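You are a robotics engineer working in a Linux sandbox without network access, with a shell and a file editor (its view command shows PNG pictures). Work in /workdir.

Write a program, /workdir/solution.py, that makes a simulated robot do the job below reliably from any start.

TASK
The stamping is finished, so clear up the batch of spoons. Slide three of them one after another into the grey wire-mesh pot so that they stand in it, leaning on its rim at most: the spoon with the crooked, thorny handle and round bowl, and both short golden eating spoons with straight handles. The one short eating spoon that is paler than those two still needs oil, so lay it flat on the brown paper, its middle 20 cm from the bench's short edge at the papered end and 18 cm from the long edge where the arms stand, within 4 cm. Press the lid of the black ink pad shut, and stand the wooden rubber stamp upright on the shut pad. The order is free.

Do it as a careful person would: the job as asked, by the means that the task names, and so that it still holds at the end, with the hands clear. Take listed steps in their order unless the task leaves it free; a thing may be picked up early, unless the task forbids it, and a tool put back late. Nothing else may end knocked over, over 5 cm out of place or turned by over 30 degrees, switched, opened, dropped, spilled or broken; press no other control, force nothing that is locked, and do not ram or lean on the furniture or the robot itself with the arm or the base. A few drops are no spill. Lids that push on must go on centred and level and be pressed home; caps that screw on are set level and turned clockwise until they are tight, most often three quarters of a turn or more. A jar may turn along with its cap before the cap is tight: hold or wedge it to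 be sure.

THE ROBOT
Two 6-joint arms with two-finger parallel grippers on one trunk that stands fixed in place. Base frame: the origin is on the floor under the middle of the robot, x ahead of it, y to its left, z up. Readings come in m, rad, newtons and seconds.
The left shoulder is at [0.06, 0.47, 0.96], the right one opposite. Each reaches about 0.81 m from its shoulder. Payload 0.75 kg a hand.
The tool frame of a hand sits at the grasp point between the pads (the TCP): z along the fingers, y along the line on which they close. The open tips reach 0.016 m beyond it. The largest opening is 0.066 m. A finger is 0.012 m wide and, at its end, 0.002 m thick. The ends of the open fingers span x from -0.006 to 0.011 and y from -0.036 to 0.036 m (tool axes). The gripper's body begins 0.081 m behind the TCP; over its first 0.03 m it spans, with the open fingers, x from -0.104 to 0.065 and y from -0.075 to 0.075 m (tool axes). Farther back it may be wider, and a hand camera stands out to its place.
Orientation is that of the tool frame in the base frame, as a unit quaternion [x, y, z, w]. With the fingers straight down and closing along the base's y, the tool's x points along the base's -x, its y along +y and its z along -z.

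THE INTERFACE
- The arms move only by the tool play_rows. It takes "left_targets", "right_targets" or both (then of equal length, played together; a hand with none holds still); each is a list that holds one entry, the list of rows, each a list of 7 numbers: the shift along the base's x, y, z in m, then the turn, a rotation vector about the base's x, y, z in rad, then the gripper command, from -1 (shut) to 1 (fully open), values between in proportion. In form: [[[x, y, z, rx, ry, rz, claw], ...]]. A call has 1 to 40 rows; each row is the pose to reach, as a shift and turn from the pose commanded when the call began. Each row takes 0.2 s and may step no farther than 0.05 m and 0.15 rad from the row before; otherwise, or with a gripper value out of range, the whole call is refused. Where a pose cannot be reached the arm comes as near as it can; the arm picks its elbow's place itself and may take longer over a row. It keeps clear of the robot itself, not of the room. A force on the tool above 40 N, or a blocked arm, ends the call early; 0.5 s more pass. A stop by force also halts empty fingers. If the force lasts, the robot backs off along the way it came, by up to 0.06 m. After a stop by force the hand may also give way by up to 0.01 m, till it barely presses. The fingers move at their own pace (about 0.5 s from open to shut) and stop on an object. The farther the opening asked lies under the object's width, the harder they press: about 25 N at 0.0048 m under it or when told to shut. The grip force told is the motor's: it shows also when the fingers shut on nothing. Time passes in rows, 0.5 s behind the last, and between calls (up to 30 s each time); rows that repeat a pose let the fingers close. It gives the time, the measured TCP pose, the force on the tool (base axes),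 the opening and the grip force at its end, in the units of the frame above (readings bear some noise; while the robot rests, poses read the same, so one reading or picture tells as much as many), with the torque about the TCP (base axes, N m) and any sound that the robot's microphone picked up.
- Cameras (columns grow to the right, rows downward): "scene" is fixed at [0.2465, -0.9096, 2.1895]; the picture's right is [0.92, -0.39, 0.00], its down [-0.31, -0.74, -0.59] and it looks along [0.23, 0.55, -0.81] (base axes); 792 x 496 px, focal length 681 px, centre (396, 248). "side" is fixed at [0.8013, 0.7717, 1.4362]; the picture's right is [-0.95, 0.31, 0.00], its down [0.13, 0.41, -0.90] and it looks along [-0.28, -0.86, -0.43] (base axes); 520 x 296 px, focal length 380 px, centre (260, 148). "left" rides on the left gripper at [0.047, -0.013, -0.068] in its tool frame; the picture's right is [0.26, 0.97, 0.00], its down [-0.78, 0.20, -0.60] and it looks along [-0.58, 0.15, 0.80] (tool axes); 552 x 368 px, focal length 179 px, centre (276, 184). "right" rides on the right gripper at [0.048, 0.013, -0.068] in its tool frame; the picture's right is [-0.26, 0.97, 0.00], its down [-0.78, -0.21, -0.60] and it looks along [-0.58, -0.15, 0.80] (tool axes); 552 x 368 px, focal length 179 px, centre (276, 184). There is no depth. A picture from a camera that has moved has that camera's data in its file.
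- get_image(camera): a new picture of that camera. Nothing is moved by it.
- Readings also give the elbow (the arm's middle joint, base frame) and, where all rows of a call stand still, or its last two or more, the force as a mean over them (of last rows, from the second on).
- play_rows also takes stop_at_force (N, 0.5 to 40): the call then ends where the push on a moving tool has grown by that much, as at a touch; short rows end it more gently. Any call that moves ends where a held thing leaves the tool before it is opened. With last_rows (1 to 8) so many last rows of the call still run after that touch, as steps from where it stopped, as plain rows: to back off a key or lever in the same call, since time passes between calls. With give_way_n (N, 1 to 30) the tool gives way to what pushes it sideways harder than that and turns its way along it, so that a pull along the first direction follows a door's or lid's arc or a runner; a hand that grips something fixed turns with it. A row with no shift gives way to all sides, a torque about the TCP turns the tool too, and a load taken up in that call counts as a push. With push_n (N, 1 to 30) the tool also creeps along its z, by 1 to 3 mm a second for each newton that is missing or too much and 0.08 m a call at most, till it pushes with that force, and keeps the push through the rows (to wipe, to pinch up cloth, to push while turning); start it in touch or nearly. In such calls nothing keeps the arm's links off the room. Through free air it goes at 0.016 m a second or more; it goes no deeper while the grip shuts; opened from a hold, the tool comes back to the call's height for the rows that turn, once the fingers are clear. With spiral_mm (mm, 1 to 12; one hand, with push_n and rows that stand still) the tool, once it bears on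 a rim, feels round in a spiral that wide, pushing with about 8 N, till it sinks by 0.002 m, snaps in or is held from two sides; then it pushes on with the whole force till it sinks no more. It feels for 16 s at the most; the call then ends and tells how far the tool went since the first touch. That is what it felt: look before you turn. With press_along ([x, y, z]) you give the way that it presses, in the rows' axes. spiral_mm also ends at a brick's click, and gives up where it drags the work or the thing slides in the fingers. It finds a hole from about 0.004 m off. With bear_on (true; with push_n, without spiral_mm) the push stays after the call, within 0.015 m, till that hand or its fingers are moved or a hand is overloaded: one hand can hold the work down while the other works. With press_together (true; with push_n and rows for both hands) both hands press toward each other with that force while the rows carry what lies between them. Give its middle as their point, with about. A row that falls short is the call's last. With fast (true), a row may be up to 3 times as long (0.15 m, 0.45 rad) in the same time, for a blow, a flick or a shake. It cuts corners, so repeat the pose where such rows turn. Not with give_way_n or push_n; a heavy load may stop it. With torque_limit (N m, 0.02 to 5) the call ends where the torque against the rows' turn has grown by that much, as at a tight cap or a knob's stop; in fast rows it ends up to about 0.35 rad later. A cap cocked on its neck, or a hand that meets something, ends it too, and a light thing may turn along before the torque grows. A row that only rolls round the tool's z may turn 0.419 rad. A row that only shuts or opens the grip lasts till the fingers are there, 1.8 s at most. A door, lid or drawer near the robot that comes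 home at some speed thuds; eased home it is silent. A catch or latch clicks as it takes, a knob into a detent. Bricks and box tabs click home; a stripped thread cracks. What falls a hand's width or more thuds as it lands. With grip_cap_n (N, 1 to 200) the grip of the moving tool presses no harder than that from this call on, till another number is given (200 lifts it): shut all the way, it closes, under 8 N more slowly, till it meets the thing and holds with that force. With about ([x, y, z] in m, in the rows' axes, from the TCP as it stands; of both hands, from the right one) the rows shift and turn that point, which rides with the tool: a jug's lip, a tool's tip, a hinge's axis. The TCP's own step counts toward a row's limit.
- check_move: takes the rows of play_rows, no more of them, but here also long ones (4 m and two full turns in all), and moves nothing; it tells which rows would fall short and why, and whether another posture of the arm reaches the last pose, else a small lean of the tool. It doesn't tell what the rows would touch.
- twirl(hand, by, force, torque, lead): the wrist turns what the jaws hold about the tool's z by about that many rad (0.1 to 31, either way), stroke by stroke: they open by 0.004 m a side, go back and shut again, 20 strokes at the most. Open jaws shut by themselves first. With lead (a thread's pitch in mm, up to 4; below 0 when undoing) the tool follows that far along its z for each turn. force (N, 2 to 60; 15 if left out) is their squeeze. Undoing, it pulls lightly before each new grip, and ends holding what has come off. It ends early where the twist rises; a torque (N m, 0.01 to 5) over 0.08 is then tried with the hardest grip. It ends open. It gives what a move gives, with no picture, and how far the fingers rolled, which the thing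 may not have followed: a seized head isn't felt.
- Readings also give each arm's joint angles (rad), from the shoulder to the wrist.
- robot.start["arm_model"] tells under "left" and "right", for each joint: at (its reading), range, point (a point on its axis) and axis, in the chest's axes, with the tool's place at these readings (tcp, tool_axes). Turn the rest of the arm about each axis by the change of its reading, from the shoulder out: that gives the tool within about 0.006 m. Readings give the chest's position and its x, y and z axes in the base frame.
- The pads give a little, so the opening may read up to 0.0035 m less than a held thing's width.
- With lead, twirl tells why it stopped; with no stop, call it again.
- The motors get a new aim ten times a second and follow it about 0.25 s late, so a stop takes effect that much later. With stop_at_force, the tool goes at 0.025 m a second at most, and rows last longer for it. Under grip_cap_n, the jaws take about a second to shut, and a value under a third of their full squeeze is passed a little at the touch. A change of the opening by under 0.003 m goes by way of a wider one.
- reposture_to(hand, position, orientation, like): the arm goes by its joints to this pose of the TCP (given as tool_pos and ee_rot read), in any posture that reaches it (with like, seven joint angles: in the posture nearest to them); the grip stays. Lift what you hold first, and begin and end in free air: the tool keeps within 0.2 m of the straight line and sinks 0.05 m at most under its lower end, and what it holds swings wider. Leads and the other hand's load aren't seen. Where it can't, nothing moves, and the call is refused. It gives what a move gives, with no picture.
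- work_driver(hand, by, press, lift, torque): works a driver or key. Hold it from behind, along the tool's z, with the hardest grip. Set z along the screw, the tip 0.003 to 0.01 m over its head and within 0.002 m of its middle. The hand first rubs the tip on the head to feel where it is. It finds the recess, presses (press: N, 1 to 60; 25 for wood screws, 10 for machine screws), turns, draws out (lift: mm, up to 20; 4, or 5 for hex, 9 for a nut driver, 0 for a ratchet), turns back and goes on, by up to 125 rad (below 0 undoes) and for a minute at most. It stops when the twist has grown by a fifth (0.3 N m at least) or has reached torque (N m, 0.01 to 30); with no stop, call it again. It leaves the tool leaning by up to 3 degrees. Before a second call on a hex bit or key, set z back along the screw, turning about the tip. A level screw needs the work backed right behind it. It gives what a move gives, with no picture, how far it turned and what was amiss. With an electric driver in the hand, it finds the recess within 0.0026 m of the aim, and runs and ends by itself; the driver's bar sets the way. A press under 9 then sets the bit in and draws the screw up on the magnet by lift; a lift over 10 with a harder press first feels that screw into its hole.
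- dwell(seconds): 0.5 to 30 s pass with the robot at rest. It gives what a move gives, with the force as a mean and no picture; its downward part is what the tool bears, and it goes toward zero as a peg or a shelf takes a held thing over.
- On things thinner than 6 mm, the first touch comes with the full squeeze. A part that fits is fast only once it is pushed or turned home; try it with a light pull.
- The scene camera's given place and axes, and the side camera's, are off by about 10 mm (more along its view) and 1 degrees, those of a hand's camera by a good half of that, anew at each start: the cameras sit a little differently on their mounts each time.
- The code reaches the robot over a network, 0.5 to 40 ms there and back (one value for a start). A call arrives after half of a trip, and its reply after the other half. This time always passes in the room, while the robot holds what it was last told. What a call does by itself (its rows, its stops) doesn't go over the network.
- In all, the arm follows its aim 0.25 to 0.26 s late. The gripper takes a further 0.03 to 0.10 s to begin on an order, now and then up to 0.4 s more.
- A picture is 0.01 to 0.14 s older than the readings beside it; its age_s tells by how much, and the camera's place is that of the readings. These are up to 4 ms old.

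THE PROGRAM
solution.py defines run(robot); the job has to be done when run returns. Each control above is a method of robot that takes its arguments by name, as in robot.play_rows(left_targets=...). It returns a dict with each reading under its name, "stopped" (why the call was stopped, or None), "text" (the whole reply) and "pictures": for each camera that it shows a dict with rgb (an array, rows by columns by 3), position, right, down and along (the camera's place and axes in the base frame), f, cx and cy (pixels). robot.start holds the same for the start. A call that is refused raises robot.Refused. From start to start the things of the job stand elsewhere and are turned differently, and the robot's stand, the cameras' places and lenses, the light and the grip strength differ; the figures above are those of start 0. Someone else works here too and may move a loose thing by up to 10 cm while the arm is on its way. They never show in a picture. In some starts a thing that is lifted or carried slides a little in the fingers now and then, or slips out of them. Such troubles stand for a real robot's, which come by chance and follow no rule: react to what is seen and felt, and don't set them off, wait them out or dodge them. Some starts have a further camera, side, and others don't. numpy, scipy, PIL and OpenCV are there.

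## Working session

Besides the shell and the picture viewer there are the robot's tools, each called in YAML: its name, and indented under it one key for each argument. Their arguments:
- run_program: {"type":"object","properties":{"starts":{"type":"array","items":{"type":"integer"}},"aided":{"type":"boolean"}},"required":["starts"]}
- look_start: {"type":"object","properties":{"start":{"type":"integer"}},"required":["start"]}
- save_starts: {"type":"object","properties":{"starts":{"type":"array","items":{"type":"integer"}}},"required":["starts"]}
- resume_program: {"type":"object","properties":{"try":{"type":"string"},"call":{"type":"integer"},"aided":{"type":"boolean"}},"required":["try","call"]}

Start 0 reads:
time_s: 0.0
left_tool_pos: [0.2659, 0.1152, 1.0704]
left_ee_rot: [0.0, 1.0, 0.004, -0.002]
left_force: [0.4, -0.2, 0.2]
left_torque: [0.02, 0.0, 0.03]
left_finger_gap: 0.0659
left_grasp_force: 0.0
left_joint angles: [1.045, 0.183, 0.0, 1.3, 0.0, 1.669, 1.044]
left_elbow: [0.1167, 0.3718, 1.2444]
right_tool_pos: [0.2562, -0.6529, 1.1119]
right_ee_rot: [0.0, 1.0, 0.009, -0.011]
right_force: [0.4, -0.9, 0.0]
right_torque: [-0.03, -0.01, -0.03]
right_finger_gap: 0.0662
right_grasp_force: 0.1
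right_joint angles: [-0.749, -0.271, 0.0, 1.686, -0.002, 1.754, -0.749]
right_elbow: [0.0425, -0.4564, 1.2634]
chest position: [0.0001, 0.0002, 0.9599]
chest axes: [[1.0, 0.0, 0.0], [0.0, 1.0, 0.0], [0.0, 0.0, 1.0]]
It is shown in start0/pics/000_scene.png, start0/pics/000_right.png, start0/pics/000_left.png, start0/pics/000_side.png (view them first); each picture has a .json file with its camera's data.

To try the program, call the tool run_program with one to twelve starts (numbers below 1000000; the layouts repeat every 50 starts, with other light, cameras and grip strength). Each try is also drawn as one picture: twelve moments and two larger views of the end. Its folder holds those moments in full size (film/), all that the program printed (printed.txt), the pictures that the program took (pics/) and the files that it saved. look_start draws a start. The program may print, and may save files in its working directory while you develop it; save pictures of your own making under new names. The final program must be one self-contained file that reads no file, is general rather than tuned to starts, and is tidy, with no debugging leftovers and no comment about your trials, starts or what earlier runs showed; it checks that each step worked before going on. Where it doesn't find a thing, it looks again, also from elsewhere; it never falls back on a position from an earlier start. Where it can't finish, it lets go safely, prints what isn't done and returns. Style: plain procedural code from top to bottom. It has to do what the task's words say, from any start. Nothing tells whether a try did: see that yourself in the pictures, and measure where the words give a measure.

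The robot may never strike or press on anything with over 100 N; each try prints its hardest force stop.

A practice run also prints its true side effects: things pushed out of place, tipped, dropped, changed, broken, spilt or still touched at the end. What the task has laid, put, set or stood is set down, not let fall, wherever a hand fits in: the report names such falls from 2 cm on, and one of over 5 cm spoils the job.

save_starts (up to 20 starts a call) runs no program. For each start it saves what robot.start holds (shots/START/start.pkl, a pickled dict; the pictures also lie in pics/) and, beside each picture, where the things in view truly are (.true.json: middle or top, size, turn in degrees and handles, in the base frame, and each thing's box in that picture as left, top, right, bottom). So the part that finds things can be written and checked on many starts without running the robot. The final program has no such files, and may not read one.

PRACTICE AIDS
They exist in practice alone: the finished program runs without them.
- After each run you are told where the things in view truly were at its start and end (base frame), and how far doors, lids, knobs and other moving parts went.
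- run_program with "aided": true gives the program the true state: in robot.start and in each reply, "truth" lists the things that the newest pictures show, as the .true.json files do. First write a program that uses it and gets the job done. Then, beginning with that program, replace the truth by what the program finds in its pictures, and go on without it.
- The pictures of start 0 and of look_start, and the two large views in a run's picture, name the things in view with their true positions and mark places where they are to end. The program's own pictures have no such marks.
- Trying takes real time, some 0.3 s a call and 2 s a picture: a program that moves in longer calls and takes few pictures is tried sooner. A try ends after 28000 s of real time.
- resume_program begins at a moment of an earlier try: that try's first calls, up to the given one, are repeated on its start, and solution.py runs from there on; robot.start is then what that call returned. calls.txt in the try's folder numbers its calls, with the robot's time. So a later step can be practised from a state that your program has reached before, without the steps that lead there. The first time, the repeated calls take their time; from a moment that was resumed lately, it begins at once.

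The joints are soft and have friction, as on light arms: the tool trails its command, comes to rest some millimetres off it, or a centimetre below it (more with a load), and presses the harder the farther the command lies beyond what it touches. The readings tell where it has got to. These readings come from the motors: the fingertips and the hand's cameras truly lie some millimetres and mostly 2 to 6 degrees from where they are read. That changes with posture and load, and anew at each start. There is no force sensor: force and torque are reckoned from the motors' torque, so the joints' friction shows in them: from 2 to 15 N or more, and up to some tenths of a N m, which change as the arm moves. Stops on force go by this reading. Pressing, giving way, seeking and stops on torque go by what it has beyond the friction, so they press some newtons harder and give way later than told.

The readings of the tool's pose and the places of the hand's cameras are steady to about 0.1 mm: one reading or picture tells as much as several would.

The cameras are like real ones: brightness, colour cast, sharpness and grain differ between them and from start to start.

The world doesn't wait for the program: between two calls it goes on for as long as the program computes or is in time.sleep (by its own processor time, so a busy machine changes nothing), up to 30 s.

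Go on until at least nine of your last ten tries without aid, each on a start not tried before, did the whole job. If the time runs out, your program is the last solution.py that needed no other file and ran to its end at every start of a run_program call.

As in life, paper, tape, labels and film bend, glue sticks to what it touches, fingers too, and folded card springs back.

```bash
cd /workdir; ls -laR . | head -60; nproc; free -g; python3 -c "import sys, numpy, scipy, cv2, PIL; print(sys.version, numpy.__version__, scipy.__version__, cv2.__version__, PIL.__version__)"; pip list 2>/dev/null
```

```text
.:
total 16
drwxr-xr-x  4 agent agent 4096 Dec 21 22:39 .
drwxr-xr-x 22 root  root  4096 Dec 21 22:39 ..
drwxr-xr-x  2 agent agent 4096 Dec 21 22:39 pics
drwxr-xr-x  3 agent agent 4096 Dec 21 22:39 start0

./pics:
total 8
drwxr-xr-x 2 agent agent 4096 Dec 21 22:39 .
drwxr-xr-x 4 agent agent 4096 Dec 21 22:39 ..

./start0:
total 12
drwxr-xr-x 3 agent agent 4096 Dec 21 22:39 .
drwxr-xr-x 4 agent agent 4096 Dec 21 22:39 ..
drwxr-xr-x 2 agent agent 4096 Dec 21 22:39 pics

./start0/pics:
total 1380
drwxr-xr-x 2 agent agent   4096 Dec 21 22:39 .
drwxr-xr-x 3 agent agent   4096 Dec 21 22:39 ..
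-rw-r--r-- 1 agent agent    198 Jan  1  1970 000_left.json
-rw-r--r-- 1 agent agent 302883 Jan  1  1970 000_left.png
-rw-r--r-- 1 agent agent    200 Jan  1  1970 000_right.json
-rw-r--r-- 1 agent agent 250245 Jan  1  1970 000_right.png
-rw-r--r-- 1 agent agent    197 Jan  1  1970 000_scene.json
-rw-r--r-- 1 agent agent 609582 Jan  1  1970 000_scene.png
-rw-r--r-- 1 agent agent    198 Jan  1  1970 000_side.json
-rw-r--r-- 1 agent agent 219899 Jan  1  1970 000_side.png
2
               total        used        free      shared  buff/cache   available
Mem:               3           0           3           0           0           3
Swap:              0           0           0
3.13.15 (main, Aug  5 2026, 12:25:43) [GCC 15.3.0] 2.3.5 1.16.1 4.12.0 12.3.0
```

View /workdir/start0/pics/000_scene.png

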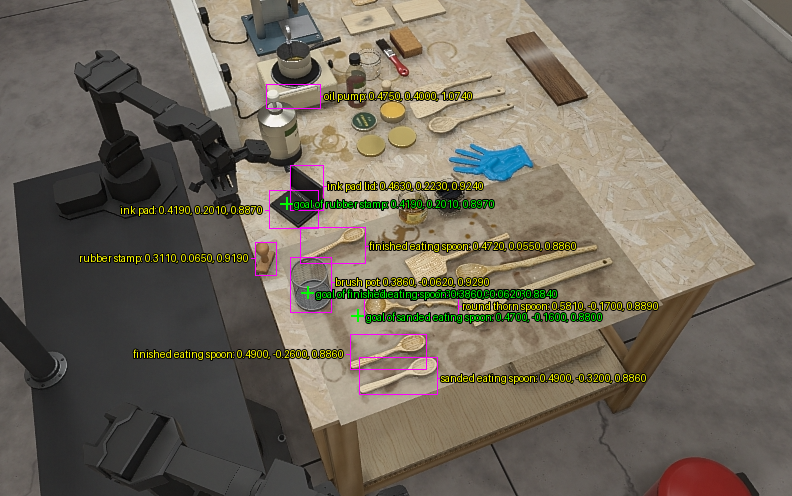

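View /workdir/start0/pics/000_right.png

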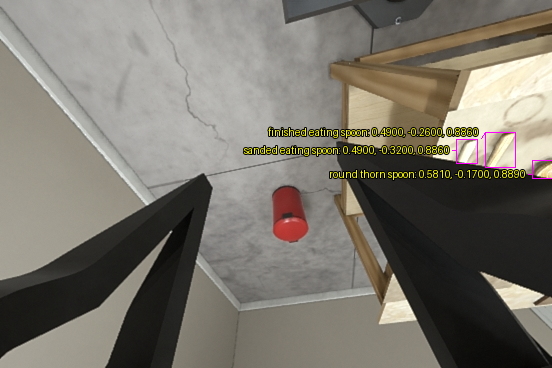

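View /workdir/start0/pics/000_left.png

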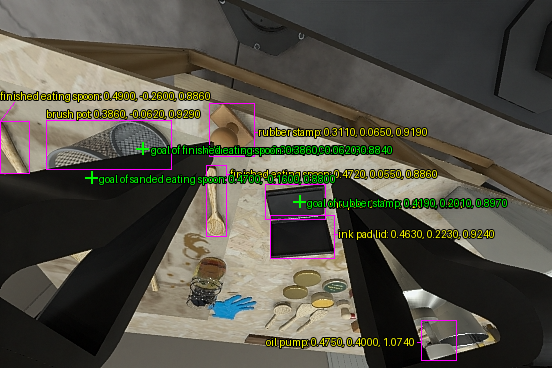

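View /workdir/start0/pics/000_side.png

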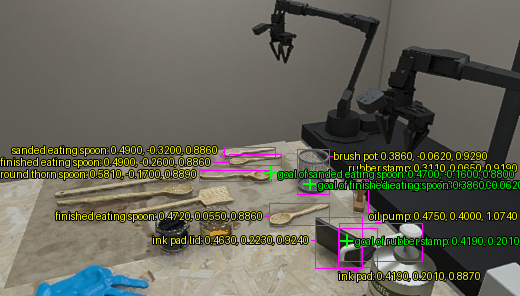

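save_starts:
  starts: [0,1,2,3,4,5,6,7,8,9,10,11,12,13,14,15,16,17,18,19]

```text
shots/0: start.pkl, pics/000_scene.true.json, pics/000_right.true.json, pics/000_left.true.json, pics/000_side.true.json
shots/1: start.pkl, pics/000_scene.true.json, pics/000_right.true.json, pics/000_left.true.json, pics/000_side.true.json
shots/2: start.pkl, pics/000_scene.true.json, pics/000_right.true.json, pics/000_left.true.json, pics/000_side.true.json
shots/3: start.pkl, pics/000_scene.true.json, pics/000_right.true.json, pics/000_left.true.json, pics/000_side.true.json
shots/4: start.pkl, pics/000_scene.true.json, pics/000_right.true.json, pics/000_left.true.json, pics/000_side.true.json
shots/5: start.pkl, pics/000_scene.true.json, pics/000_right.true.json, pics/000_left.true.json, pics/000_side.true.json
shots/6: start.pkl, pics/000_scene.true.json, pics/000_right.true.json, pics/000_left.true.json, pics/000_side.true.json
shots/7: start.pkl, pics/000_scene.true.json, pics/000_right.true.json, pics/000_left.true.json, pics/000_side.true.json
shots/8: start.pkl, pics/000_scene.true.json, pics/000_right.true.json, pics/000_left.true.json, pics/000_side.true.json
shots/9: start.pkl, pics/000_scene.true.json, pics/000_right.true.json, pics/000_left.true.json, pics/000_side.true.json
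shots/10: start.pkl, pics/000_scene.true.json, pics/000_right.true.json, pics/000_left.true.json, pics/000_side.true.json
shots/11: start.pkl, pics/000_scene.true.json, pics/000_right.true.json, pics/000_left.true.json, pics/000_side.true.json
shots/12: start.pkl, pics/000_scene.true.json, pics/000_right.true.json, pics/000_left.true.json, pics/000_side.true.json
shots/13: start.pkl, pics/000_scene.true.json, pics/000_right.true.json, pics/000_left.true.json, pics/000_side.true.json
shots/14: start.pkl, pics/000_scene.true.json, pics/000_right.true.json, pics/000_left.true.json, pics/000_side.true.json
shots/15: start.pkl, pics/000_scene.true.json, pics/000_right.true.json, pics/000_left.true.json, pics/000_side.true.json
shots/16: start.pkl, pics/000_scene.true.json, pics/000_right.true.json, pics/000_left.true.json, pics/000_side.true.json
shots/17: start.pkl, pics/000_scene.true.json, pics/000_right.true.json, pics/000_left.true.json, pics/000_side.true.json
shots/18: start.pkl, pics/000_scene.true.json, pics/000_right.true.json, pics/000_left.true.json, pics/000_side.true.json
shots/19: start.pkl, pics/000_scene.true.json, pics/000_right.true.json, pics/000_left.true.json, pics/000_side.true.json
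```

```bash
cd /workdir; cat start0/pics/*.json; ls -R shots | head -40; ls pics | head
```

```text
{"position": [0.2185, 0.1026, 1.1378], "right": [-0.2559, 0.9667, 0.0089], "down": [0.7778, 0.2004, 0.5959], "along": [0.5742, 0.1593, -0.8031], "f": 179.0, "cx": 276.0, "cy": 184.0, "age_s": 0.092}{"position": [0.2111, -0.6425, 1.1808], "right": [0.2561, 0.9666, 0.0102], "down": [0.7874, -0.2148, 0.5777], "along": [0.5606, -0.1399, -0.8162], "f": 179.0, "cx": 276.0, "cy": 184.0, "age_s": 0.076}{"position": [0.2465, -0.9096, 2.1895], "right": [0.9218, -0.3877, 0.0], "down": [-0.3122, -0.7421, -0.5932], "along": [0.23, 0.5468, -0.8051], "f": 681.4, "cx": 396.0, "cy": 248.0, "age_s": 0.079}{"position": [0.8013, 0.7717, 1.4362], "right": [-0.9516, 0.3072, 0.0], "down": [0.1331, 0.4124, -0.9012], "along": [-0.2768, -0.8576, -0.4334], "f": 380.3, "cx": 260.0, "cy": 148.0, "age_s": 0.072}shots:
0
1
10
11
12
13
14
15
16
17
18
19
2
3
4
5
6
7
8
9

shots/0:
pics
start.pkl

shots/0/pics:
000_left.json
000_left.png
000_left.true.json
000_right.json
000_right.png
000_right.true.json
000_scene.json
000_scene.png
000_scene.true.json
000_side.json
000_side.png
000_side.true.json
```

save_starts:
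  starts: [20,21,22,23,24,25,26,27,28,29,30,31,32,33,34,35,36,37,38,39]

```text
shots/20: start.pkl, pics/000_scene.true.json, pics/000_right.true.json, pics/000_left.true.json, pics/000_side.true.json
shots/21: start.pkl, pics/000_scene.true.json, pics/000_right.true.json, pics/000_left.true.json, pics/000_side.true.json
shots/22: start.pkl, pics/000_scene.true.json, pics/000_right.true.json, pics/000_left.true.json, pics/000_side.true.json
shots/23: start.pkl, pics/000_scene.true.json, pics/000_right.true.json, pics/000_left.true.json, pics/000_side.true.json
shots/24: start.pkl, pics/000_scene.true.json, pics/000_right.true.json, pics/000_left.true.json, pics/000_side.true.json
shots/25: start.pkl, pics/000_scene.true.json, pics/000_right.true.json, pics/000_left.true.json, pics/000_side.true.json
shots/26: start.pkl, pics/000_scene.true.json, pics/000_right.true.json, pics/000_left.true.json, pics/000_side.true.json
shots/27: start.pkl, pics/000_scene.true.json, pics/000_right.true.json, pics/000_left.true.json, pics/000_side.true.json
shots/28: start.pkl, pics/000_scene.true.json, pics/000_right.true.json, pics/000_left.true.json, pics/000_side.true.json
shots/29: start.pkl, pics/000_scene.true.json, pics/000_right.true.json, pics/000_left.true.json, pics/000_side.true.json
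shots/30: start.pkl, pics/000_scene.true.json, pics/000_right.true.json, pics/000_left.true.json, pics/000_side.true.json
shots/31: start.pkl, pics/000_scene.true.json, pics/000_right.true.json, pics/000_left.true.json, pics/000_side.true.json
shots/32: start.pkl, pics/000_scene.true.json, pics/000_right.true.json, pics/000_left.true.json, pics/000_side.true.json
shots/33: start.pkl, pics/000_scene.true.json, pics/000_right.true.json, pics/000_left.true.json, pics/000_side.true.json
shots/34: start.pkl, pics/000_scene.true.json, pics/000_right.true.json, pics/000_left.true.json, pics/000_side.true.json
shots/35: start.pkl, pics/000_scene.true.json, pics/000_right.true.json, pics/000_left.true.json, pics/000_side.true.json
shots/36: start.pkl, pics/000_scene.true.json, pics/000_right.true.json, pics/000_left.true.json, pics/000_side.true.json
shots/37: start.pkl, pics/000_scene.true.json, pics/000_right.true.json, pics/000_left.true.json, pics/000_side.true.json
shots/38: start.pkl, pics/000_scene.true.json, pics/000_right.true.json, pics/000_left.true.json, pics/000_side.true.json
shots/39: start.pkl, pics/000_scene.true.json, pics/000_right.true.json, pics/000_left.true.json, pics/000_side.true.json
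```

```bash
cd /workdir; cat shots/0/pics/000_scene.true.json; echo; python3 -c "
import pickle, numpy as np
s=pickle.load(open('shots/0/start.pkl','rb'))
for k,v in s.items():
    if k=='pictures':
        for c,p in v.items():
            print(c,{kk:(vv.shape if kk=='rgb' else vv) for kk,vv in p.items()})
    else: print(k,':',v)
"
```

```text
{"time_s": 0.0, "things": [{"name": "round thorn spoon", "centre": [0.581, -0.17, 0.889], "size": [0.209, 0.054, 0.018], "yaw": 162.0, "tilt": 0, "foot_top_z": [0.88, 0.898], "box": [364, 295, 458, 317]}, {"name": "brush pot", "top": [0.386, -0.062, 0.884], "size": [0.055, 0.055], "yaw": -34.0}, {"name": "finished eating spoon", "centre": [0.472, 0.055, 0.886], "size": [0.172, 0.04, 0.012], "yaw": 10.0, "tilt": 0, "foot_top_z": [0.88, 0.893], "box": [300, 227, 365, 263]}, {"name": "finished eating spoon", "centre": [0.49, -0.26, 0.886], "size": [0.172, 0.04, 0.012], "yaw": 0.0, "tilt": 0, "foot_top_z": [0.88, 0.893], "box": [350, 334, 426, 369]}, {"name": "sanded eating spoon", "centre": [0.49, -0.32, 0.886], "size": [0.172, 0.04, 0.012], "yaw": 0.0, "tilt": 0, "foot_top_z": [0.88, 0.892], "box": [359, 357, 437, 394]}, {"name": "papered oiling area", "top": [0.73, -0.12, 0.88], "size": [0.42, 0.72], "yaw": 90.0}, {"name": "ink pad lid", "centre": [0.463, 0.223, 0.924], "moves": "turns", "axis": [-0.44, 0.9, 0.0], "pivot": [0.452, 0.217, 0.889], "now": 100.5, "shut_open": [0.0, 180.0], "box": [290, 165, 323, 210]}, {"name": "rubber stamp", "centre": [0.311, 0.065, 0.919], "size": [0.06, 0.032, 0.078], "yaw": 55.0, "tilt": 0, "foot_top_z": [0.88, 0.958], "box": [255, 242, 276, 275]}, {"name": "ink pad", "centre": [0.419, 0.201, 0.887], "size": [0.106, 0.068, 0.014], "yaw": -64.0, "tilt": 0, "foot_top_z": [0.88, 0.894], "box": [269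, 190, 318, 228]}, {"name": "brush pot", "centre": [0.386, -0.062, 0.929], "size": [0.08, 0.08, 0.098], "yaw": -34.0, "tilt": 0, "foot_top_z": [0.88, 0.978], "box": [290, 257, 331, 312]}, {"name": "oil pump", "centre": [0.475, 0.4, 1.074], "handles": [[0.45, 0.4, 1.086]], "moves": "slides", "axis": [0.0, 0.0, -1.0], "now": -0.0, "shut_open": [0.0, 0.013], "box": [266, 84, 320, 108]}]}
stopped : None
text : time_s: 0.0
left_tool_pos: [0.2659, 0.1152, 1.0704]
left_ee_rot: [0.0, 1.0, 0.004, -0.002]
left_force: [0.4, -0.2, 0.2]
left_torque: [0.02, 0.0, 0.03]
left_finger_gap: 0.0659
left_grasp_force: 0.0
left_joint angles: [1.045, 0.183, 0.0, 1.3, 0.0, 1.669, 1.044]
left_elbow: [0.1167, 0.3718, 1.2444]
right_tool_pos: [0.2562, -0.6529, 1.1119]
right_ee_rot: [0.0, 1.0, 0.009, -0.011]
right_force: [0.4, -0.9, 0.0]
right_torque: [-0.03, -0.01, -0.03]
right_finger_gap: 0.0662
right_grasp_force: 0.1
right_joint angles: [-0.749, -0.271, 0.0, 1.686, -0.002, 1.754, -0.749]
right_elbow: [0.0425, -0.4564, 1.2634]
chest position: [0.0001, 0.0002, 0.9599]
chest axes: [[1.0, 0.0, 0.0], [0.0, 1.0, 0.0], [0.0, 0.0, 1.0]]
time_s : 0.0
left_tool_pos : [0.2659, 0.1152, 1.0704]
left_ee_rot : [0.0, 1.0, 0.004, -0.002]
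left_force : [0.4, -0.2, 0.2]
left_torque : [0.02, 0.0, 0.03]
left_finger_gap : 0.0659
left_grasp_force : 0.0
left_joint angles : [1.045, 0.183, 0.0, 1.3, 0.0, 1.669, 1.044]
left_elbow : [0.1167, 0.3718, 1.2444]
right_tool_pos : [0.2562, -0.6529, 1.1119]
right_ee_rot : [0.0, 1.0, 0.009, -0.011]
right_force : [0.4, -0.9, 0.0]
right_torque : [-0.03, -0.01, -0.03]
right_finger_gap : 0.0662
right_grasp_force : 0.1
right_joint angles : [-0.749, -0.271, 0.0, 1.686, -0.002, 1.754, -0.749]
right_elbow : [0.0425, -0.4564, 1.2634]
chest position : [0.0001, 0.0002, 0.9599]
chest axes : [[1.0, 0.0, 0.0], [0.0, 1.0, 0.0], [0.0, 0.0, 1.0]]
scene {'position': array([ 0.2465, -0.9096,  2.1895]), 'right': array([ 0.9218, -0.3877,  0.    ]), 'down': array([-0.3122, -0.7421, -0.5932]), 'along': array([ 0.23  ,  0.5468, -0.8051]), 'f': 681.4, 'cx': 396.0, 'cy': 248.0, 'age_s': 0.079, 'rgb': (496, 792, 3)}
right {'position': array([ 0.2111, -0.6425,  1.1808]), 'right': array([0.2561, 0.9666, 0.0102]), 'down': array([ 0.7874, -0.2148,  0.5777]), 'along': array([ 0.5606, -0.1399, -0.8162]), 'f': 179.0, 'cx': 276.0, 'cy': 184.0, 'age_s': 0.076, 'rgb': (368, 552, 3)}
left {'position': array([0.2185, 0.1026, 1.1378]), 'right': array([-0.2559,  0.9667,  0.0089]), 'down': array([0.7778, 0.2004, 0.5959]), 'along': array([ 0.5742,  0.1593, -0.8031]), 'f': 179.0, 'cx': 276.0, 'cy': 184.0, 'age_s': 0.092, 'rgb': (368, 552, 3)}
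side {'position': array([0.8013, 0.7717, 1.4362]), 'right': array([-0.9516,  0.3072,  0.    ]), 'down': array([ 0.1331,  0.4124, -0.9012]), 'along': array([-0.2768, -0.8576, -0.4334]), 'f': 380.3, 'cx': 260.0, 'cy': 148.0, 'age_s': 0.072, 'rgb': (296, 520, 3)}
arm_model : {'left': {'at': [1.04475, 0.18361, 0.0, 1.29975, -0.00017, 1.66853, 1.04353], 'range': [[-3.05433, 3.05433], [-1.81514, 1.22173], [0.0, 0.0], [0.03491, 3.10669], [-3.05433, 3.05433], [-1.8326, 2.19911], [-3.05433, 3.05433]], 'point': [[0.06, 0.47, -0.048], [0.06, 0.47, 0.0], [0.06, 0.47, 0.0], [0.1169, 0.372, 0.2841], [0.2169, 0.1997, 0.3015], [0.267, 0.1135, 0.3103], [0.2664, 0.1145, 0.2055]], 'axis': [[0.0, 0.0, -1.0], [0.8648, 0.5021, 0.0], [0.0, 0.0, 0.0], [0.8648, 0.5021, 0.0], [-0.5002, 0.8615, -0.0873], [0.8648, 0.5021, 0.0002], [0.005, -0.0091, 0.9999]], 'slides': [False, False, False, False, False, False, False], 'tcp': [0.266, 0.1153, 0.1105], 'tool_axes': [[-1.0, 0.0005, 0.0042], [0.0006, 1.0, 0.0091], [-0.0042, 0.0091, -1.0]]}, 'right': {'at': [-0.74892, -0.27053, 0.0, 1.68529, -0.00227, 1.75388, -0.74944], 'range': [[-3.05433, 3.05433], [-1.81514, 1.22173], [0.0, 0.0], [0.03491, 3.10669], [-3.05433, 3.05433], [-1.8326, 2.19911], [-3.05433, 3.05433]], 'point': [[0.06, -0.47, -0.0481], [0.06, -0.47, 0.0], [0.06, -0.47, 0.0], [0.0433, -0.4545, 0.305], [0.188, -0.589, 0.3361], [0.2604, -0.6563, 0.3516], [0.2582, -0.6545, 0.2469]], 'axis': [[0.0, 0.0, 1.0], [0.6809, 0.7324, 0.0], [0.0, 0.0, 0.0], [0.6809, 0.7324, 0.0], [0.7235, -0.6726, 0.1553], [0.6811, 0.7322, -0.0022], [-0.0213, 0.0169, -0.9996]], 'slides': [False, False, False, False, False, False, False], 'tcp': [0.2562, -0.6529, 0.1519], 'tool_axes': [[-0.9998, 0.0004, 0.0205], [0.0008, 0.9999, 0.0169], [-0.0205, 0.0169, -0.9996]]}}
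```

save_starts:
  starts: [40,41,42,43,44,45,46,47,48,49]

```text
shots/40: start.pkl, pics/000_scene.true.json, pics/000_right.true.json, pics/000_left.true.json, pics/000_side.true.json
shots/41: start.pkl, pics/000_scene.true.json, pics/000_right.true.json, pics/000_left.true.json, pics/000_side.true.json
shots/42: start.pkl, pics/000_scene.true.json, pics/000_right.true.json, pics/000_left.true.json, pics/000_side.true.json
shots/43: start.pkl, pics/000_scene.true.json, pics/000_right.true.json, pics/000_left.true.json, pics/000_side.true.json
shots/44: start.pkl, pics/000_scene.true.json, pics/000_right.true.json, pics/000_left.true.json, pics/000_side.true.json
shots/45: start.pkl, pics/000_scene.true.json, pics/000_right.true.json, pics/000_left.true.json, pics/000_side.true.json
shots/46: start.pkl, pics/000_scene.true.json, pics/000_right.true.json, pics/000_left.true.json, pics/000_side.true.json
shots/47: start.pkl, pics/000_scene.true.json, pics/000_right.true.json, pics/000_left.true.json, pics/000_side.true.json
shots/48: start.pkl, pics/000_scene.true.json, pics/000_right.true.json, pics/000_left.true.json, pics/000_side.true.json
shots/49: start.pkl, pics/000_scene.true.json, pics/000_right.true.json, pics/000_left.true.json, pics/000_side.true.json
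```

```bash
cd /workdir; cat > show_truth.py <<'E'
import json,pickle,sys,os
import numpy as np
for i in range(40):
    t=json.load(open(f'shots/{i}/pics/000_scene.true.json'))['things']
    s=pickle.load(open(f'shots/{i}/start.pkl','rb'))
    out=[]
    for th in sorted(t,key=lambda a:a['name']):
        n=th['name']
        if n=='brush pot' and 'top' in th: continue
        if n=='oil pump': continue
        c=th.get('centre',th.get('top'))
        nm=''.join(w[0] for w in n.split())
        if n=='ink pad lid': out.append(f"lid{th['now']:.0f}"); continue
        out.append(f"{nm}({c[0]:.2f},{c[1]:.2f},{th.get('yaw'):.0f})")
    print(i,' '.join(out), 'z',[th['top'][2] for th in t if th['name'].startswith('paper')], 'side' in s['pictures'])
E
python3 show_truth.py
```

```text
0 bp(0.39,-0.06,-34) fes(0.47,0.06,10) fes(0.49,-0.26,0) ip(0.42,0.20,-64) lid100 poa(0.73,-0.12,90) rts(0.58,-0.17,162) rs(0.31,0.07,55) ses(0.49,-0.32,0) z [0.88] True
1 bp(0.43,-0.04,-155) fes(0.49,0.07,14) fes(0.49,-0.26,0) ip(0.44,0.26,-173) lid100 oj(0.69,0.07,52) ojl(0.68,0.34,90) poa(0.73,-0.12,90) rts(0.58,-0.17,162) rs(0.32,0.02,95) ses(0.49,-0.32,0) z [0.88] True
2 bp(0.40,-0.04,-80) fes(0.53,0.08,-116) fes(0.49,-0.26,0) ip(0.44,0.29,-96) lid104 oj(0.69,0.07,52) poa(0.73,-0.12,90) rts(0.58,-0.17,162) rs(0.32,0.23,55) ses(0.49,-0.32,0) z [0.88] True
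3 bp(0.47,0.07,-73) fes(0.49,0.16,0) fes(0.49,-0.16,0) ip(0.55,0.28,93) lid100 oj(0.69,0.17,52) ojl(0.68,0.43,90) poa(0.73,-0.02,90) rts(0.58,-0.07,162) rs(0.35,0.30,-79) ses(0.49,-0.22,0) z [0.88] True
4 bp(0.41,-0.08,78) fes(0.52,0.05,171) fes(0.49,-0.26,0) ip(0.52,0.16,-11) lid100 oj(0.69,0.07,52) poa(0.73,-0.12,90) rts(0.58,-0.17,162) rs(0.37,0.21,46) ses(0.50,-0.32,1) z [0.88] True
5 bp(0.39,-0.11,-130) fes(0.49,0.06,0) fes(0.49,-0.26,0) ip(0.56,0.16,92) lid100 oj(0.69,0.07,52) poa(0.73,-0.12,90) rts(0.58,-0.17,162) rs(0.38,0.21,-80) ses(0.49,-0.32,0) z [0.88] True
6 bp(0.46,-0.02,-163) fes(0.54,0.11,0) fes(0.54,-0.21,0) ip(0.56,0.34,-176) lid100 poa(0.78,-0.07,90) rts(0.63,-0.12,162) rs(0.40,0.30,40) ses(0.54,-0.27,0) z [0.88] True
7 bp(0.44,-0.04,-141) fes(0.55,0.07,6) fes(0.54,-0.21,0) ip(0.46,0.23,164) lid100 poa(0.78,-0.07,90) rts(0.63,-0.12,162) rs(0.38,0.09,-143) ses(0.54,-0.27,0) z [0.88] True
8 bp(0.41,-0.02,105) fes(0.58,0.10,-160) fes(0.54,-0.26,0) ip(0.51,0.24,46) lid100 poa(0.78,-0.12,90) rts(0.63,-0.17,162) rs(0.38,0.22,-106) ses(0.54,-0.32,0) z [0.88] True
9 bp(0.36,0.09,71) fes(0.43,0.24,150) fes(0.41,-0.04,-175) ip(0.49,0.36,-161) lid100 oj(0.69,0.23,52) poa(0.73,0.03,90) rts(0.57,0.03,89) rs(0.32,0.37,-13) ses(0.47,-0.18,-3) z [0.88] True
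10 bp(0.38,-0.03,-44) fes(0.51,0.09,-178) fes(0.49,-0.26,0) ip(0.57,0.26,107) lid100 oj(0.69,0.07,52) poa(0.73,-0.12,90) rts(0.58,-0.17,162) rs(0.35,0.24,-117) ses(0.49,-0.32,0) z [0.88] True
11 bp(0.46,-0.04,24) fes(0.56,0.07,-1) fes(0.54,-0.26,0) ip(0.56,0.19,156) lid100 poa(0.78,-0.12,90) rts(0.63,-0.17,162) rs(0.41,0.20,138) ses(0.54,-0.32,0) z [0.88] True
12 bp(0.39,-0.05,20) fes(0.51,0.09,-1) fes(0.49,-0.21,0) ip(0.55,0.23,121) lid100 oj(0.69,0.12,52) poa(0.73,-0.07,90) rts(0.58,-0.12,162) rs(0.33,0.15,121) ses(0.49,-0.27,0) z [0.88] True
13 bp(0.44,0.02,-16) fes(0.49,0.11,0) fes(0.49,-0.21,0) ip(0.51,0.20,177) lid100 oj(0.69,0.12,52) poa(0.73,-0.07,90) rts(0.58,-0.12,162) rs(0.33,0.20,-111) ses(0.49,-0.27,0) z [0.88] True
14 bp(0.45,0.01,22) fes(0.49,0.11,0) fes(0.49,-0.21,0) ip(0.47,0.23,47) lid100 poa(0.73,-0.07,90) rts(0.58,-0.12,162) rs(0.34,0.16,-13) ses(0.54,-0.28,176) z [0.88] True
15 bp(0.37,-0.02,-54) fes(0.47,0.13,-133) fes(0.49,-0.16,0) ip(0.40,0.32,-143) lid100 oj(0.69,0.17,52) ojl(0.68,0.43,90) poa(0.73,-0.02,90) rts(0.58,-0.07,162) rs(0.34,0.18,-95) ses(0.49,-0.22,0) z [0.88] TrueTraceback (most recent call last):
  File "/workdir/show_truth.py", line 14, in <module>
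    out.append(f"{nm}({c[0]:.2f},{c[1]:.2f},{th.get('yaw'):.0f})")
                                            ^^^^^^^^^^^^^^^^^^^
TypeError: unsupported format string passed to NoneType.__format__
```

```bash
cd /workdir; cat > show_truth.py <<'E'
import json,pickle,sys,os
import numpy as np
for i in range(50):
    T={}
    for cam in ['scene','left','right','side']:
        f=f'shots/{i}/pics/000_{cam}.true.json'
        if not os.path.exists(f): continue
        for th in json.load(open(f))['things']:
            T[(th['name'],tuple(th.get('centre',th.get('top'))))]=th
    t=list(T.values())
    s=pickle.load(open(f'shots/{i}/start.pkl','rb'))
    out=[]
    for th in sorted(t,key=lambda a:a['name']):
        n=th['name']
        if n=='brush pot' and 'top' in th: continue
        if n.startswith('oil'): continue
        c=th.get('centre',th.get('top'))
        nm=''.join(w[0] for w in n.split())
        if n=='ink pad lid': out.append(f"lid{th['now']:.0f}"); continue
        out.append(f"{nm}({c[0]:.2f},{c[1]:.2f},{th.get('yaw') or 0:.0f})" + (f"T{th['tilt']}" if th.get('tilt') else ''))
    print(i,' '.join(out), [th['top'][2] for th in t if th['name'].startswith('paper')], 'S' if 'side' in s['pictures'] else '')
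E
python3 show_truth.py
```

```text
0 bp(0.39,-0.06,-34) fes(0.47,0.06,10) fes(0.49,-0.26,0) ip(0.42,0.20,-64) lid100 poa(0.73,-0.12,90) rts(0.58,-0.17,162) rs(0.31,0.07,55) ses(0.49,-0.32,0) [0.88] S
1 bp(0.43,-0.04,-155) fes(0.49,0.07,14) fes(0.49,-0.26,0) ip(0.44,0.26,-173) lid100 poa(0.73,-0.12,90) rts(0.58,-0.17,162) rs(0.32,0.02,95) ses(0.49,-0.32,0) [0.88] S
2 bp(0.40,-0.04,-80) fes(0.53,0.08,-116)T1 fes(0.49,-0.26,0) ip(0.44,0.29,-96)T2 lid104 poa(0.73,-0.12,90) rts(0.58,-0.17,162) rs(0.32,0.23,55) ses(0.49,-0.32,0) [0.88] S
3 bp(0.47,0.07,-73) fes(0.49,0.16,0) fes(0.49,-0.16,0) ip(0.55,0.28,93) lid100 poa(0.73,-0.02,90) rts(0.58,-0.07,162) rs(0.35,0.30,-79) ses(0.49,-0.22,0) [0.88] S
4 bp(0.41,-0.08,78) fes(0.52,0.05,171) fes(0.49,-0.26,0) ip(0.52,0.16,-11) lid100 poa(0.73,-0.12,90) rts(0.58,-0.17,162) rs(0.37,0.21,46) ses(0.50,-0.32,1)T1 [0.88] S
5 bp(0.39,-0.11,-130) fes(0.49,0.06,0) fes(0.49,-0.26,0) ip(0.56,0.16,92) lid100 poa(0.73,-0.12,90) rts(0.58,-0.17,162) rs(0.38,0.21,-80) ses(0.49,-0.32,0) [0.88] S
6 bp(0.46,-0.02,-163) fes(0.54,0.11,0) fes(0.54,-0.21,0) ip(0.56,0.34,-176) lid100 poa(0.78,-0.07,90) rts(0.63,-0.12,162) rs(0.40,0.30,40) ses(0.54,-0.27,0) [0.88] S
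7 bp(0.44,-0.04,-141) fes(0.55,0.07,6) fes(0.54,-0.21,0) ip(0.46,0.23,164) lid100 poa(0.78,-0.07,90) rts(0.63,-0.12,162) rs(0.38,0.09,-143) ses(0.54,-0.27,0) [0.88] S
8 bp(0.41,-0.02,105) fes(0.58,0.10,-160)T1 fes(0.54,-0.26,0) ip(0.51,0.24,46) lid100 poa(0.78,-0.12,90) rts(0.63,-0.17,162) rs(0.38,0.22,-106) ses(0.54,-0.32,0) [0.88] S
9 bp(0.36,0.09,71) fes(0.43,0.24,150)T1 fes(0.41,-0.04,-175) ip(0.49,0.36,-161) lid100 poa(0.73,0.03,90) rts(0.57,0.03,89) rs(0.32,0.37,-13) ses(0.47,-0.18,-3)T1 [0.88] S
10 bp(0.38,-0.03,-44) fes(0.51,0.09,-178) fes(0.49,-0.26,0) ip(0.57,0.26,107) lid100 poa(0.73,-0.12,90) rts(0.58,-0.17,162) rs(0.35,0.24,-117) ses(0.49,-0.32,0) [0.88] S
11 bp(0.46,-0.04,24) fes(0.56,0.07,-1) fes(0.54,-0.26,0) ip(0.56,0.19,156) lid100 poa(0.78,-0.12,90) rts(0.63,-0.17,162) rs(0.41,0.20,138) ses(0.54,-0.32,0) [0.88] S
12 bp(0.39,-0.05,20) fes(0.51,0.09,-1) fes(0.49,-0.21,0) ip(0.55,0.23,121) lid100 poa(0.73,-0.07,90) rts(0.58,-0.12,162) rs(0.33,0.15,121) ses(0.49,-0.27,0) [0.88] S
13 bp(0.44,0.02,-16) fes(0.49,0.11,0) fes(0.49,-0.21,0) ip(0.51,0.20,177) lid100 poa(0.73,-0.07,90) rts(0.58,-0.12,162) rs(0.33,0.20,-111) ses(0.49,-0.27,0) [0.88] S
14 bp(0.45,0.01,22) fes(0.49,0.11,0) fes(0.49,-0.21,0) ip(0.47,0.23,47) lid100 poa(0.73,-0.07,90) rts(0.58,-0.12,162) rs(0.34,0.16,-13)T1 ses(0.54,-0.28,176) [0.88] S
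15 bp(0.37,-0.02,-54) fes(0.47,0.13,-133) fes(0.49,-0.16,0) ip(0.40,0.32,-143) lid100 poa(0.73,-0.02,90) rts(0.58,-0.07,162) rs(0.34,0.18,-95)T1 ses(0.49,-0.22,0) [0.88] S
16 bp(0.41,-0.07,92) fes(0.49,0.06,0) fes(0.49,-0.26,0) ip(0.46,0.29,-155)T3 lid100 poa(0.73,-0.12,90) rts(0.58,-0.17,162) rs(0.34,0.26,-9) ses(0.49,-0.32,0) wpc(0.40,0.61,0) wtl(0.69,0.43,90) [0.88] S
17 bp(0.44,0.00,-105) fes(0.49,0.12,-176) fes(0.49,-0.21,0) ip(0.47,0.26,-120) lid100 poa(0.73,-0.07,90) rts(0.58,-0.12,162) rs(0.36,0.10,-115) ses(0.49,-0.27,0) [0.88] S
18 bp(0.47,-0.07,63) fes(0.52,0.04,180) fes(0.49,-0.31,0) ip(0.48,0.15,83) lid100 poa(0.73,-0.17,90) rts(0.58,-0.22,162) rs(0.39,0.23,136) ses(0.49,-0.37,0) [0.88] S
19 bp(0.48,0.01,172) fes(0.54,0.12,162) fes(0.54,-0.21,0) ip(0.54,0.28,5) lid100 poa(0.78,-0.07,90) rts(0.63,-0.12,162) rs(0.37,0.24,-113) ses(0.54,-0.27,0) [0.88] S
20 bp(0.48,0.05,11) fes(0.49,0.16,0) fes(0.49,-0.16,0) ip(0.51,0.41,107)T2 lid102 poa(0.73,-0.02,90) rts(0.58,-0.07,162) rs(0.41,0.37,75) ses(0.49,-0.22,0) [0.88] S
21 bp(0.41,0.01,-139) fes(0.53,0.14,156)T1 fes(0.49,-0.21,0) ip(0.33,0.21,-13) lid100 poa(0.73,-0.07,90) rts(0.58,-0.12,162) rs(0.35,0.30,-96) ses(0.47,-0.28,-8) [0.88] S
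22 bp(0.40,-0.01,131) fes(0.49,0.13,-7)T1 fes(0.49,-0.21,0) ip(0.46,0.25,31) lid100 poa(0.73,-0.07,90) rts(0.58,-0.12,162) rs(0.34,0.29,130) ses(0.49,-0.27,0) [0.88] S
23 bp(0.37,0.02,-65) fes(0.49,0.11,0) fes(0.49,-0.21,0) ip(0.54,0.24,88) lid100 poa(0.73,-0.07,90) rts(0.58,-0.12,162) rs(0.42,0.30,-104) ses(0.49,-0.27,0) [0.88] S
24 bp(0.38,-0.12,-44) fes(0.52,0.06,-118) fes(0.49,-0.26,0) ip(0.48,0.24,119) lid100 poa(0.73,-0.12,90) rts(0.58,-0.17,162) rs(0.34,0.22,12) ses(0.51,-0.33,172) [0.88] S
25 bp(0.42,-0.02,86) fes(0.45,0.10,-21) fes(0.49,-0.16,0) ip(0.46,0.24,-11) lid100 poa(0.73,-0.02,90) rts(0.63,-0.17,90) rs(0.31,0.13,92) ses(0.49,-0.22,0) [0.88] S
26 bp(0.45,-0.05,127) fes(0.54,0.06,0) fes(0.54,-0.26,0) ip(0.52,0.18,-86) lid100 poa(0.78,-0.12,90) rts(0.63,-0.17,162) rs(0.38,0.06,10) ses(0.54,-0.32,0) [0.88] S
27 bp(0.40,-0.02,97) fes(0.49,0.06,0) fes(0.49,-0.26,0) ip(0.52,0.14,-178) lid100 poa(0.73,-0.12,90) rts(0.58,-0.17,162) rs(0.42,0.15,1) ses(0.49,-0.32,0) [0.88] S
28 bp(0.42,0.07,-178) fes(0.46,0.18,-179)T1 fes(0.49,-0.16,0) ip(0.53,0.37,93) lid100 poa(0.73,-0.02,90) rts(0.58,-0.07,162) rs(0.43,0.24,156) ses(0.49,-0.22,0) [0.88] S
29 bp(0.41,-0.02,64) fes(0.51,0.11,-10) fes(0.49,-0.21,0) ip(0.53,0.31,144) lid100 poa(0.73,-0.07,90) rts(0.58,-0.12,162) rs(0.35,0.31,-63) ses(0.49,-0.27,0) [0.88] S
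30 bp(0.38,-0.12,5) fes(0.51,0.07,-87) fes(0.49,-0.26,0) ip(0.39,0.16,-24) lid100 poa(0.73,-0.12,90) rts(0.58,-0.17,162) rs(0.37,0.28,-48) ses(0.49,-0.32,0) [0.88] S
31 bp(0.40,-0.03,-29) fes(0.45,0.09,176) fes(0.49,-0.21,0) ip(0.54,0.21,152) lid100 poa(0.73,-0.07,90) rts(0.58,-0.12,162) rs(0.36,0.27,166) ses(0.43,-0.28,-175) [0.88] S
32 bp(0.45,-0.14,-72) fes(0.47,0.01,-25) fes(0.54,-0.26,0) ip(0.49,0.14,-9) lid101 poa(0.78,-0.12,90) rts(0.63,-0.17,162) rs(0.37,0.29,-99) ses(0.54,-0.32,0) [0.88] S
33 bp(0.40,-0.06,113) fes(0.52,0.09,-40)T1 fes(0.49,-0.26,0) ip(0.52,0.26,129) lid100 poa(0.73,-0.12,90) rts(0.58,-0.17,162) rs(0.36,0.25,63) ses(0.49,-0.32,0) wpc(0.40,0.61,0) wtl(0.69,0.43,90) [0.88] S
34 bp(0.37,-0.04,-177) fes(0.52,0.11,14) fes(0.49,-0.21,0) ip(0.35,0.17,-104) lid100 poa(0.73,-0.07,90) rts(0.58,-0.12,162) rs(0.38,0.34,103) ses(0.49,-0.27,0) [0.88] S
35 bp(0.37,-0.05,46) fes(0.47,0.12,16) fes(0.49,-0.21,0) ip(0.44,0.27,155) lid100 poa(0.73,-0.07,90) rts(0.58,-0.12,162) rs(0.33,0.29,-86) ses(0.49,-0.27,0) wpc(0.40,0.66,0) wtl(0.69,0.48,90) [0.88] S
36 bp(0.43,-0.10,0) fes(0.53,0.05,-157) fes(0.54,-0.26,0) ip(0.42,0.21,109) lid100 poa(0.78,-0.12,90) rts(0.63,-0.17,162) rs(0.37,0.09,-75) ses(0.54,-0.32,0) [0.88] S
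37 bp(0.53,0.01,-4) fes(0.54,0.09,-4)T1 fes(0.54,-0.21,0) ip(0.49,0.29,90) lid100 poa(0.78,-0.07,90) rts(0.63,-0.12,162) rs(0.38,0.17,-165) ses(0.57,-0.28,173) [0.88] S
38 bp(0.38,-0.08,100) fes(0.44,0.05,173) fes(0.49,-0.21,0) ip(0.48,0.25,142) lid100 poa(0.73,-0.07,90) rts(0.58,-0.12,162) rs(0.33,0.15,-115)T1 ses(0.49,-0.27,0) [0.88] S
39 bp(0.39,-0.13,174) fes(0.49,0.06,0) fes(0.49,-0.26,0) ip(0.49,0.14,172) lid100 poa(0.73,-0.12,90) rts(0.58,-0.17,162) rs(0.37,0.27,-13) ses(0.49,-0.32,0) [0.88] S
40 bp(0.48,0.03,172) fes(0.49,0.11,0) fes(0.51,-0.18,-161) ip(0.50,0.27,36) lid100 poa(0.73,-0.07,90) rts(0.48,-0.08,1) rs(0.33,0.28,-79) ses(0.49,-0.27,0) [0.88] S
41 bp(0.45,0.08,-98) fes(0.54,0.11,88) fes(0.49,-0.21,0) ip(0.52,0.26,166) lid100 poa(0.73,-0.07,90) rts(0.55,-0.14,3) rs(0.38,0.25,-19) ses(0.47,-0.28,10) [0.88] S
42 bp(0.42,-0.04,-149) fes(0.52,0.08,-86)T1 fes(0.49,-0.26,0) ip(0.56,0.25,102) lid100 poa(0.73,-0.12,90) rts(0.58,-0.17,162) rs(0.38,0.28,-101) ses(0.49,-0.32,0) [0.88] S
43 bp(0.37,-0.03,33) fes(0.52,0.09,-178)T1 fes(0.49,-0.21,0) ip(0.53,0.26,154) lid100 poa(0.73,-0.07,90) rts(0.58,-0.12,162) rs(0.32,0.14,88) ses(0.49,-0.27,0) [0.88] S
44 bp(0.44,0.01,161) fes(0.58,0.13,96) fes(0.54,-0.21,0) ip(0.47,0.32,103) lid100 poa(0.78,-0.07,90) rts(0.63,-0.12,162) rs(0.41,0.12,-97) ses(0.54,-0.27,0) [0.88] S
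45 bp(0.37,-0.01,-159) fes(0.49,0.11,0) fes(0.49,-0.21,0) ip(0.48,0.19,174) lid100 poa(0.73,-0.07,90) rts(0.56,-0.05,-85) rs(0.34,0.17,124) ses(0.49,-0.27,0) [0.88] S
46 bp(0.45,-0.08,-164) fes(0.51,0.09,103) fes(0.54,-0.21,0) ip(0.57,0.27,167) lid100 poa(0.78,-0.07,90) rts(0.63,-0.12,162) rs(0.40,0.19,22) ses(0.57,-0.28,-172) [0.88] S
47 bp(0.38,0.01,163) fes(0.51,0.06,-117) fes(0.49,-0.21,0) ip(0.47,0.32,148) lid101 poa(0.73,-0.07,90) rts(0.53,-0.13,2) rs(0.48,0.21,-8) ses(0.50,-0.28,-1) [0.88] S
48 bp(0.42,-0.01,-135) fes(0.56,0.13,60) fes(0.54,-0.16,0) ip(0.43,0.33,137) lid100 poa(0.78,-0.02,90) rts(0.63,-0.07,162) rs(0.40,0.19,174) ses(0.54,-0.22,0) [0.88] S
49 bp(0.37,-0.01,131) fes(0.51,0.15,5) fes(0.49,-0.16,0) ip(0.50,0.29,-153) lid100 poa(0.73,-0.02,90) rts(0.58,-0.07,162) rs(0.36,0.32,114) ses(0.52,-0.24,5)T1 [0.88] S
```

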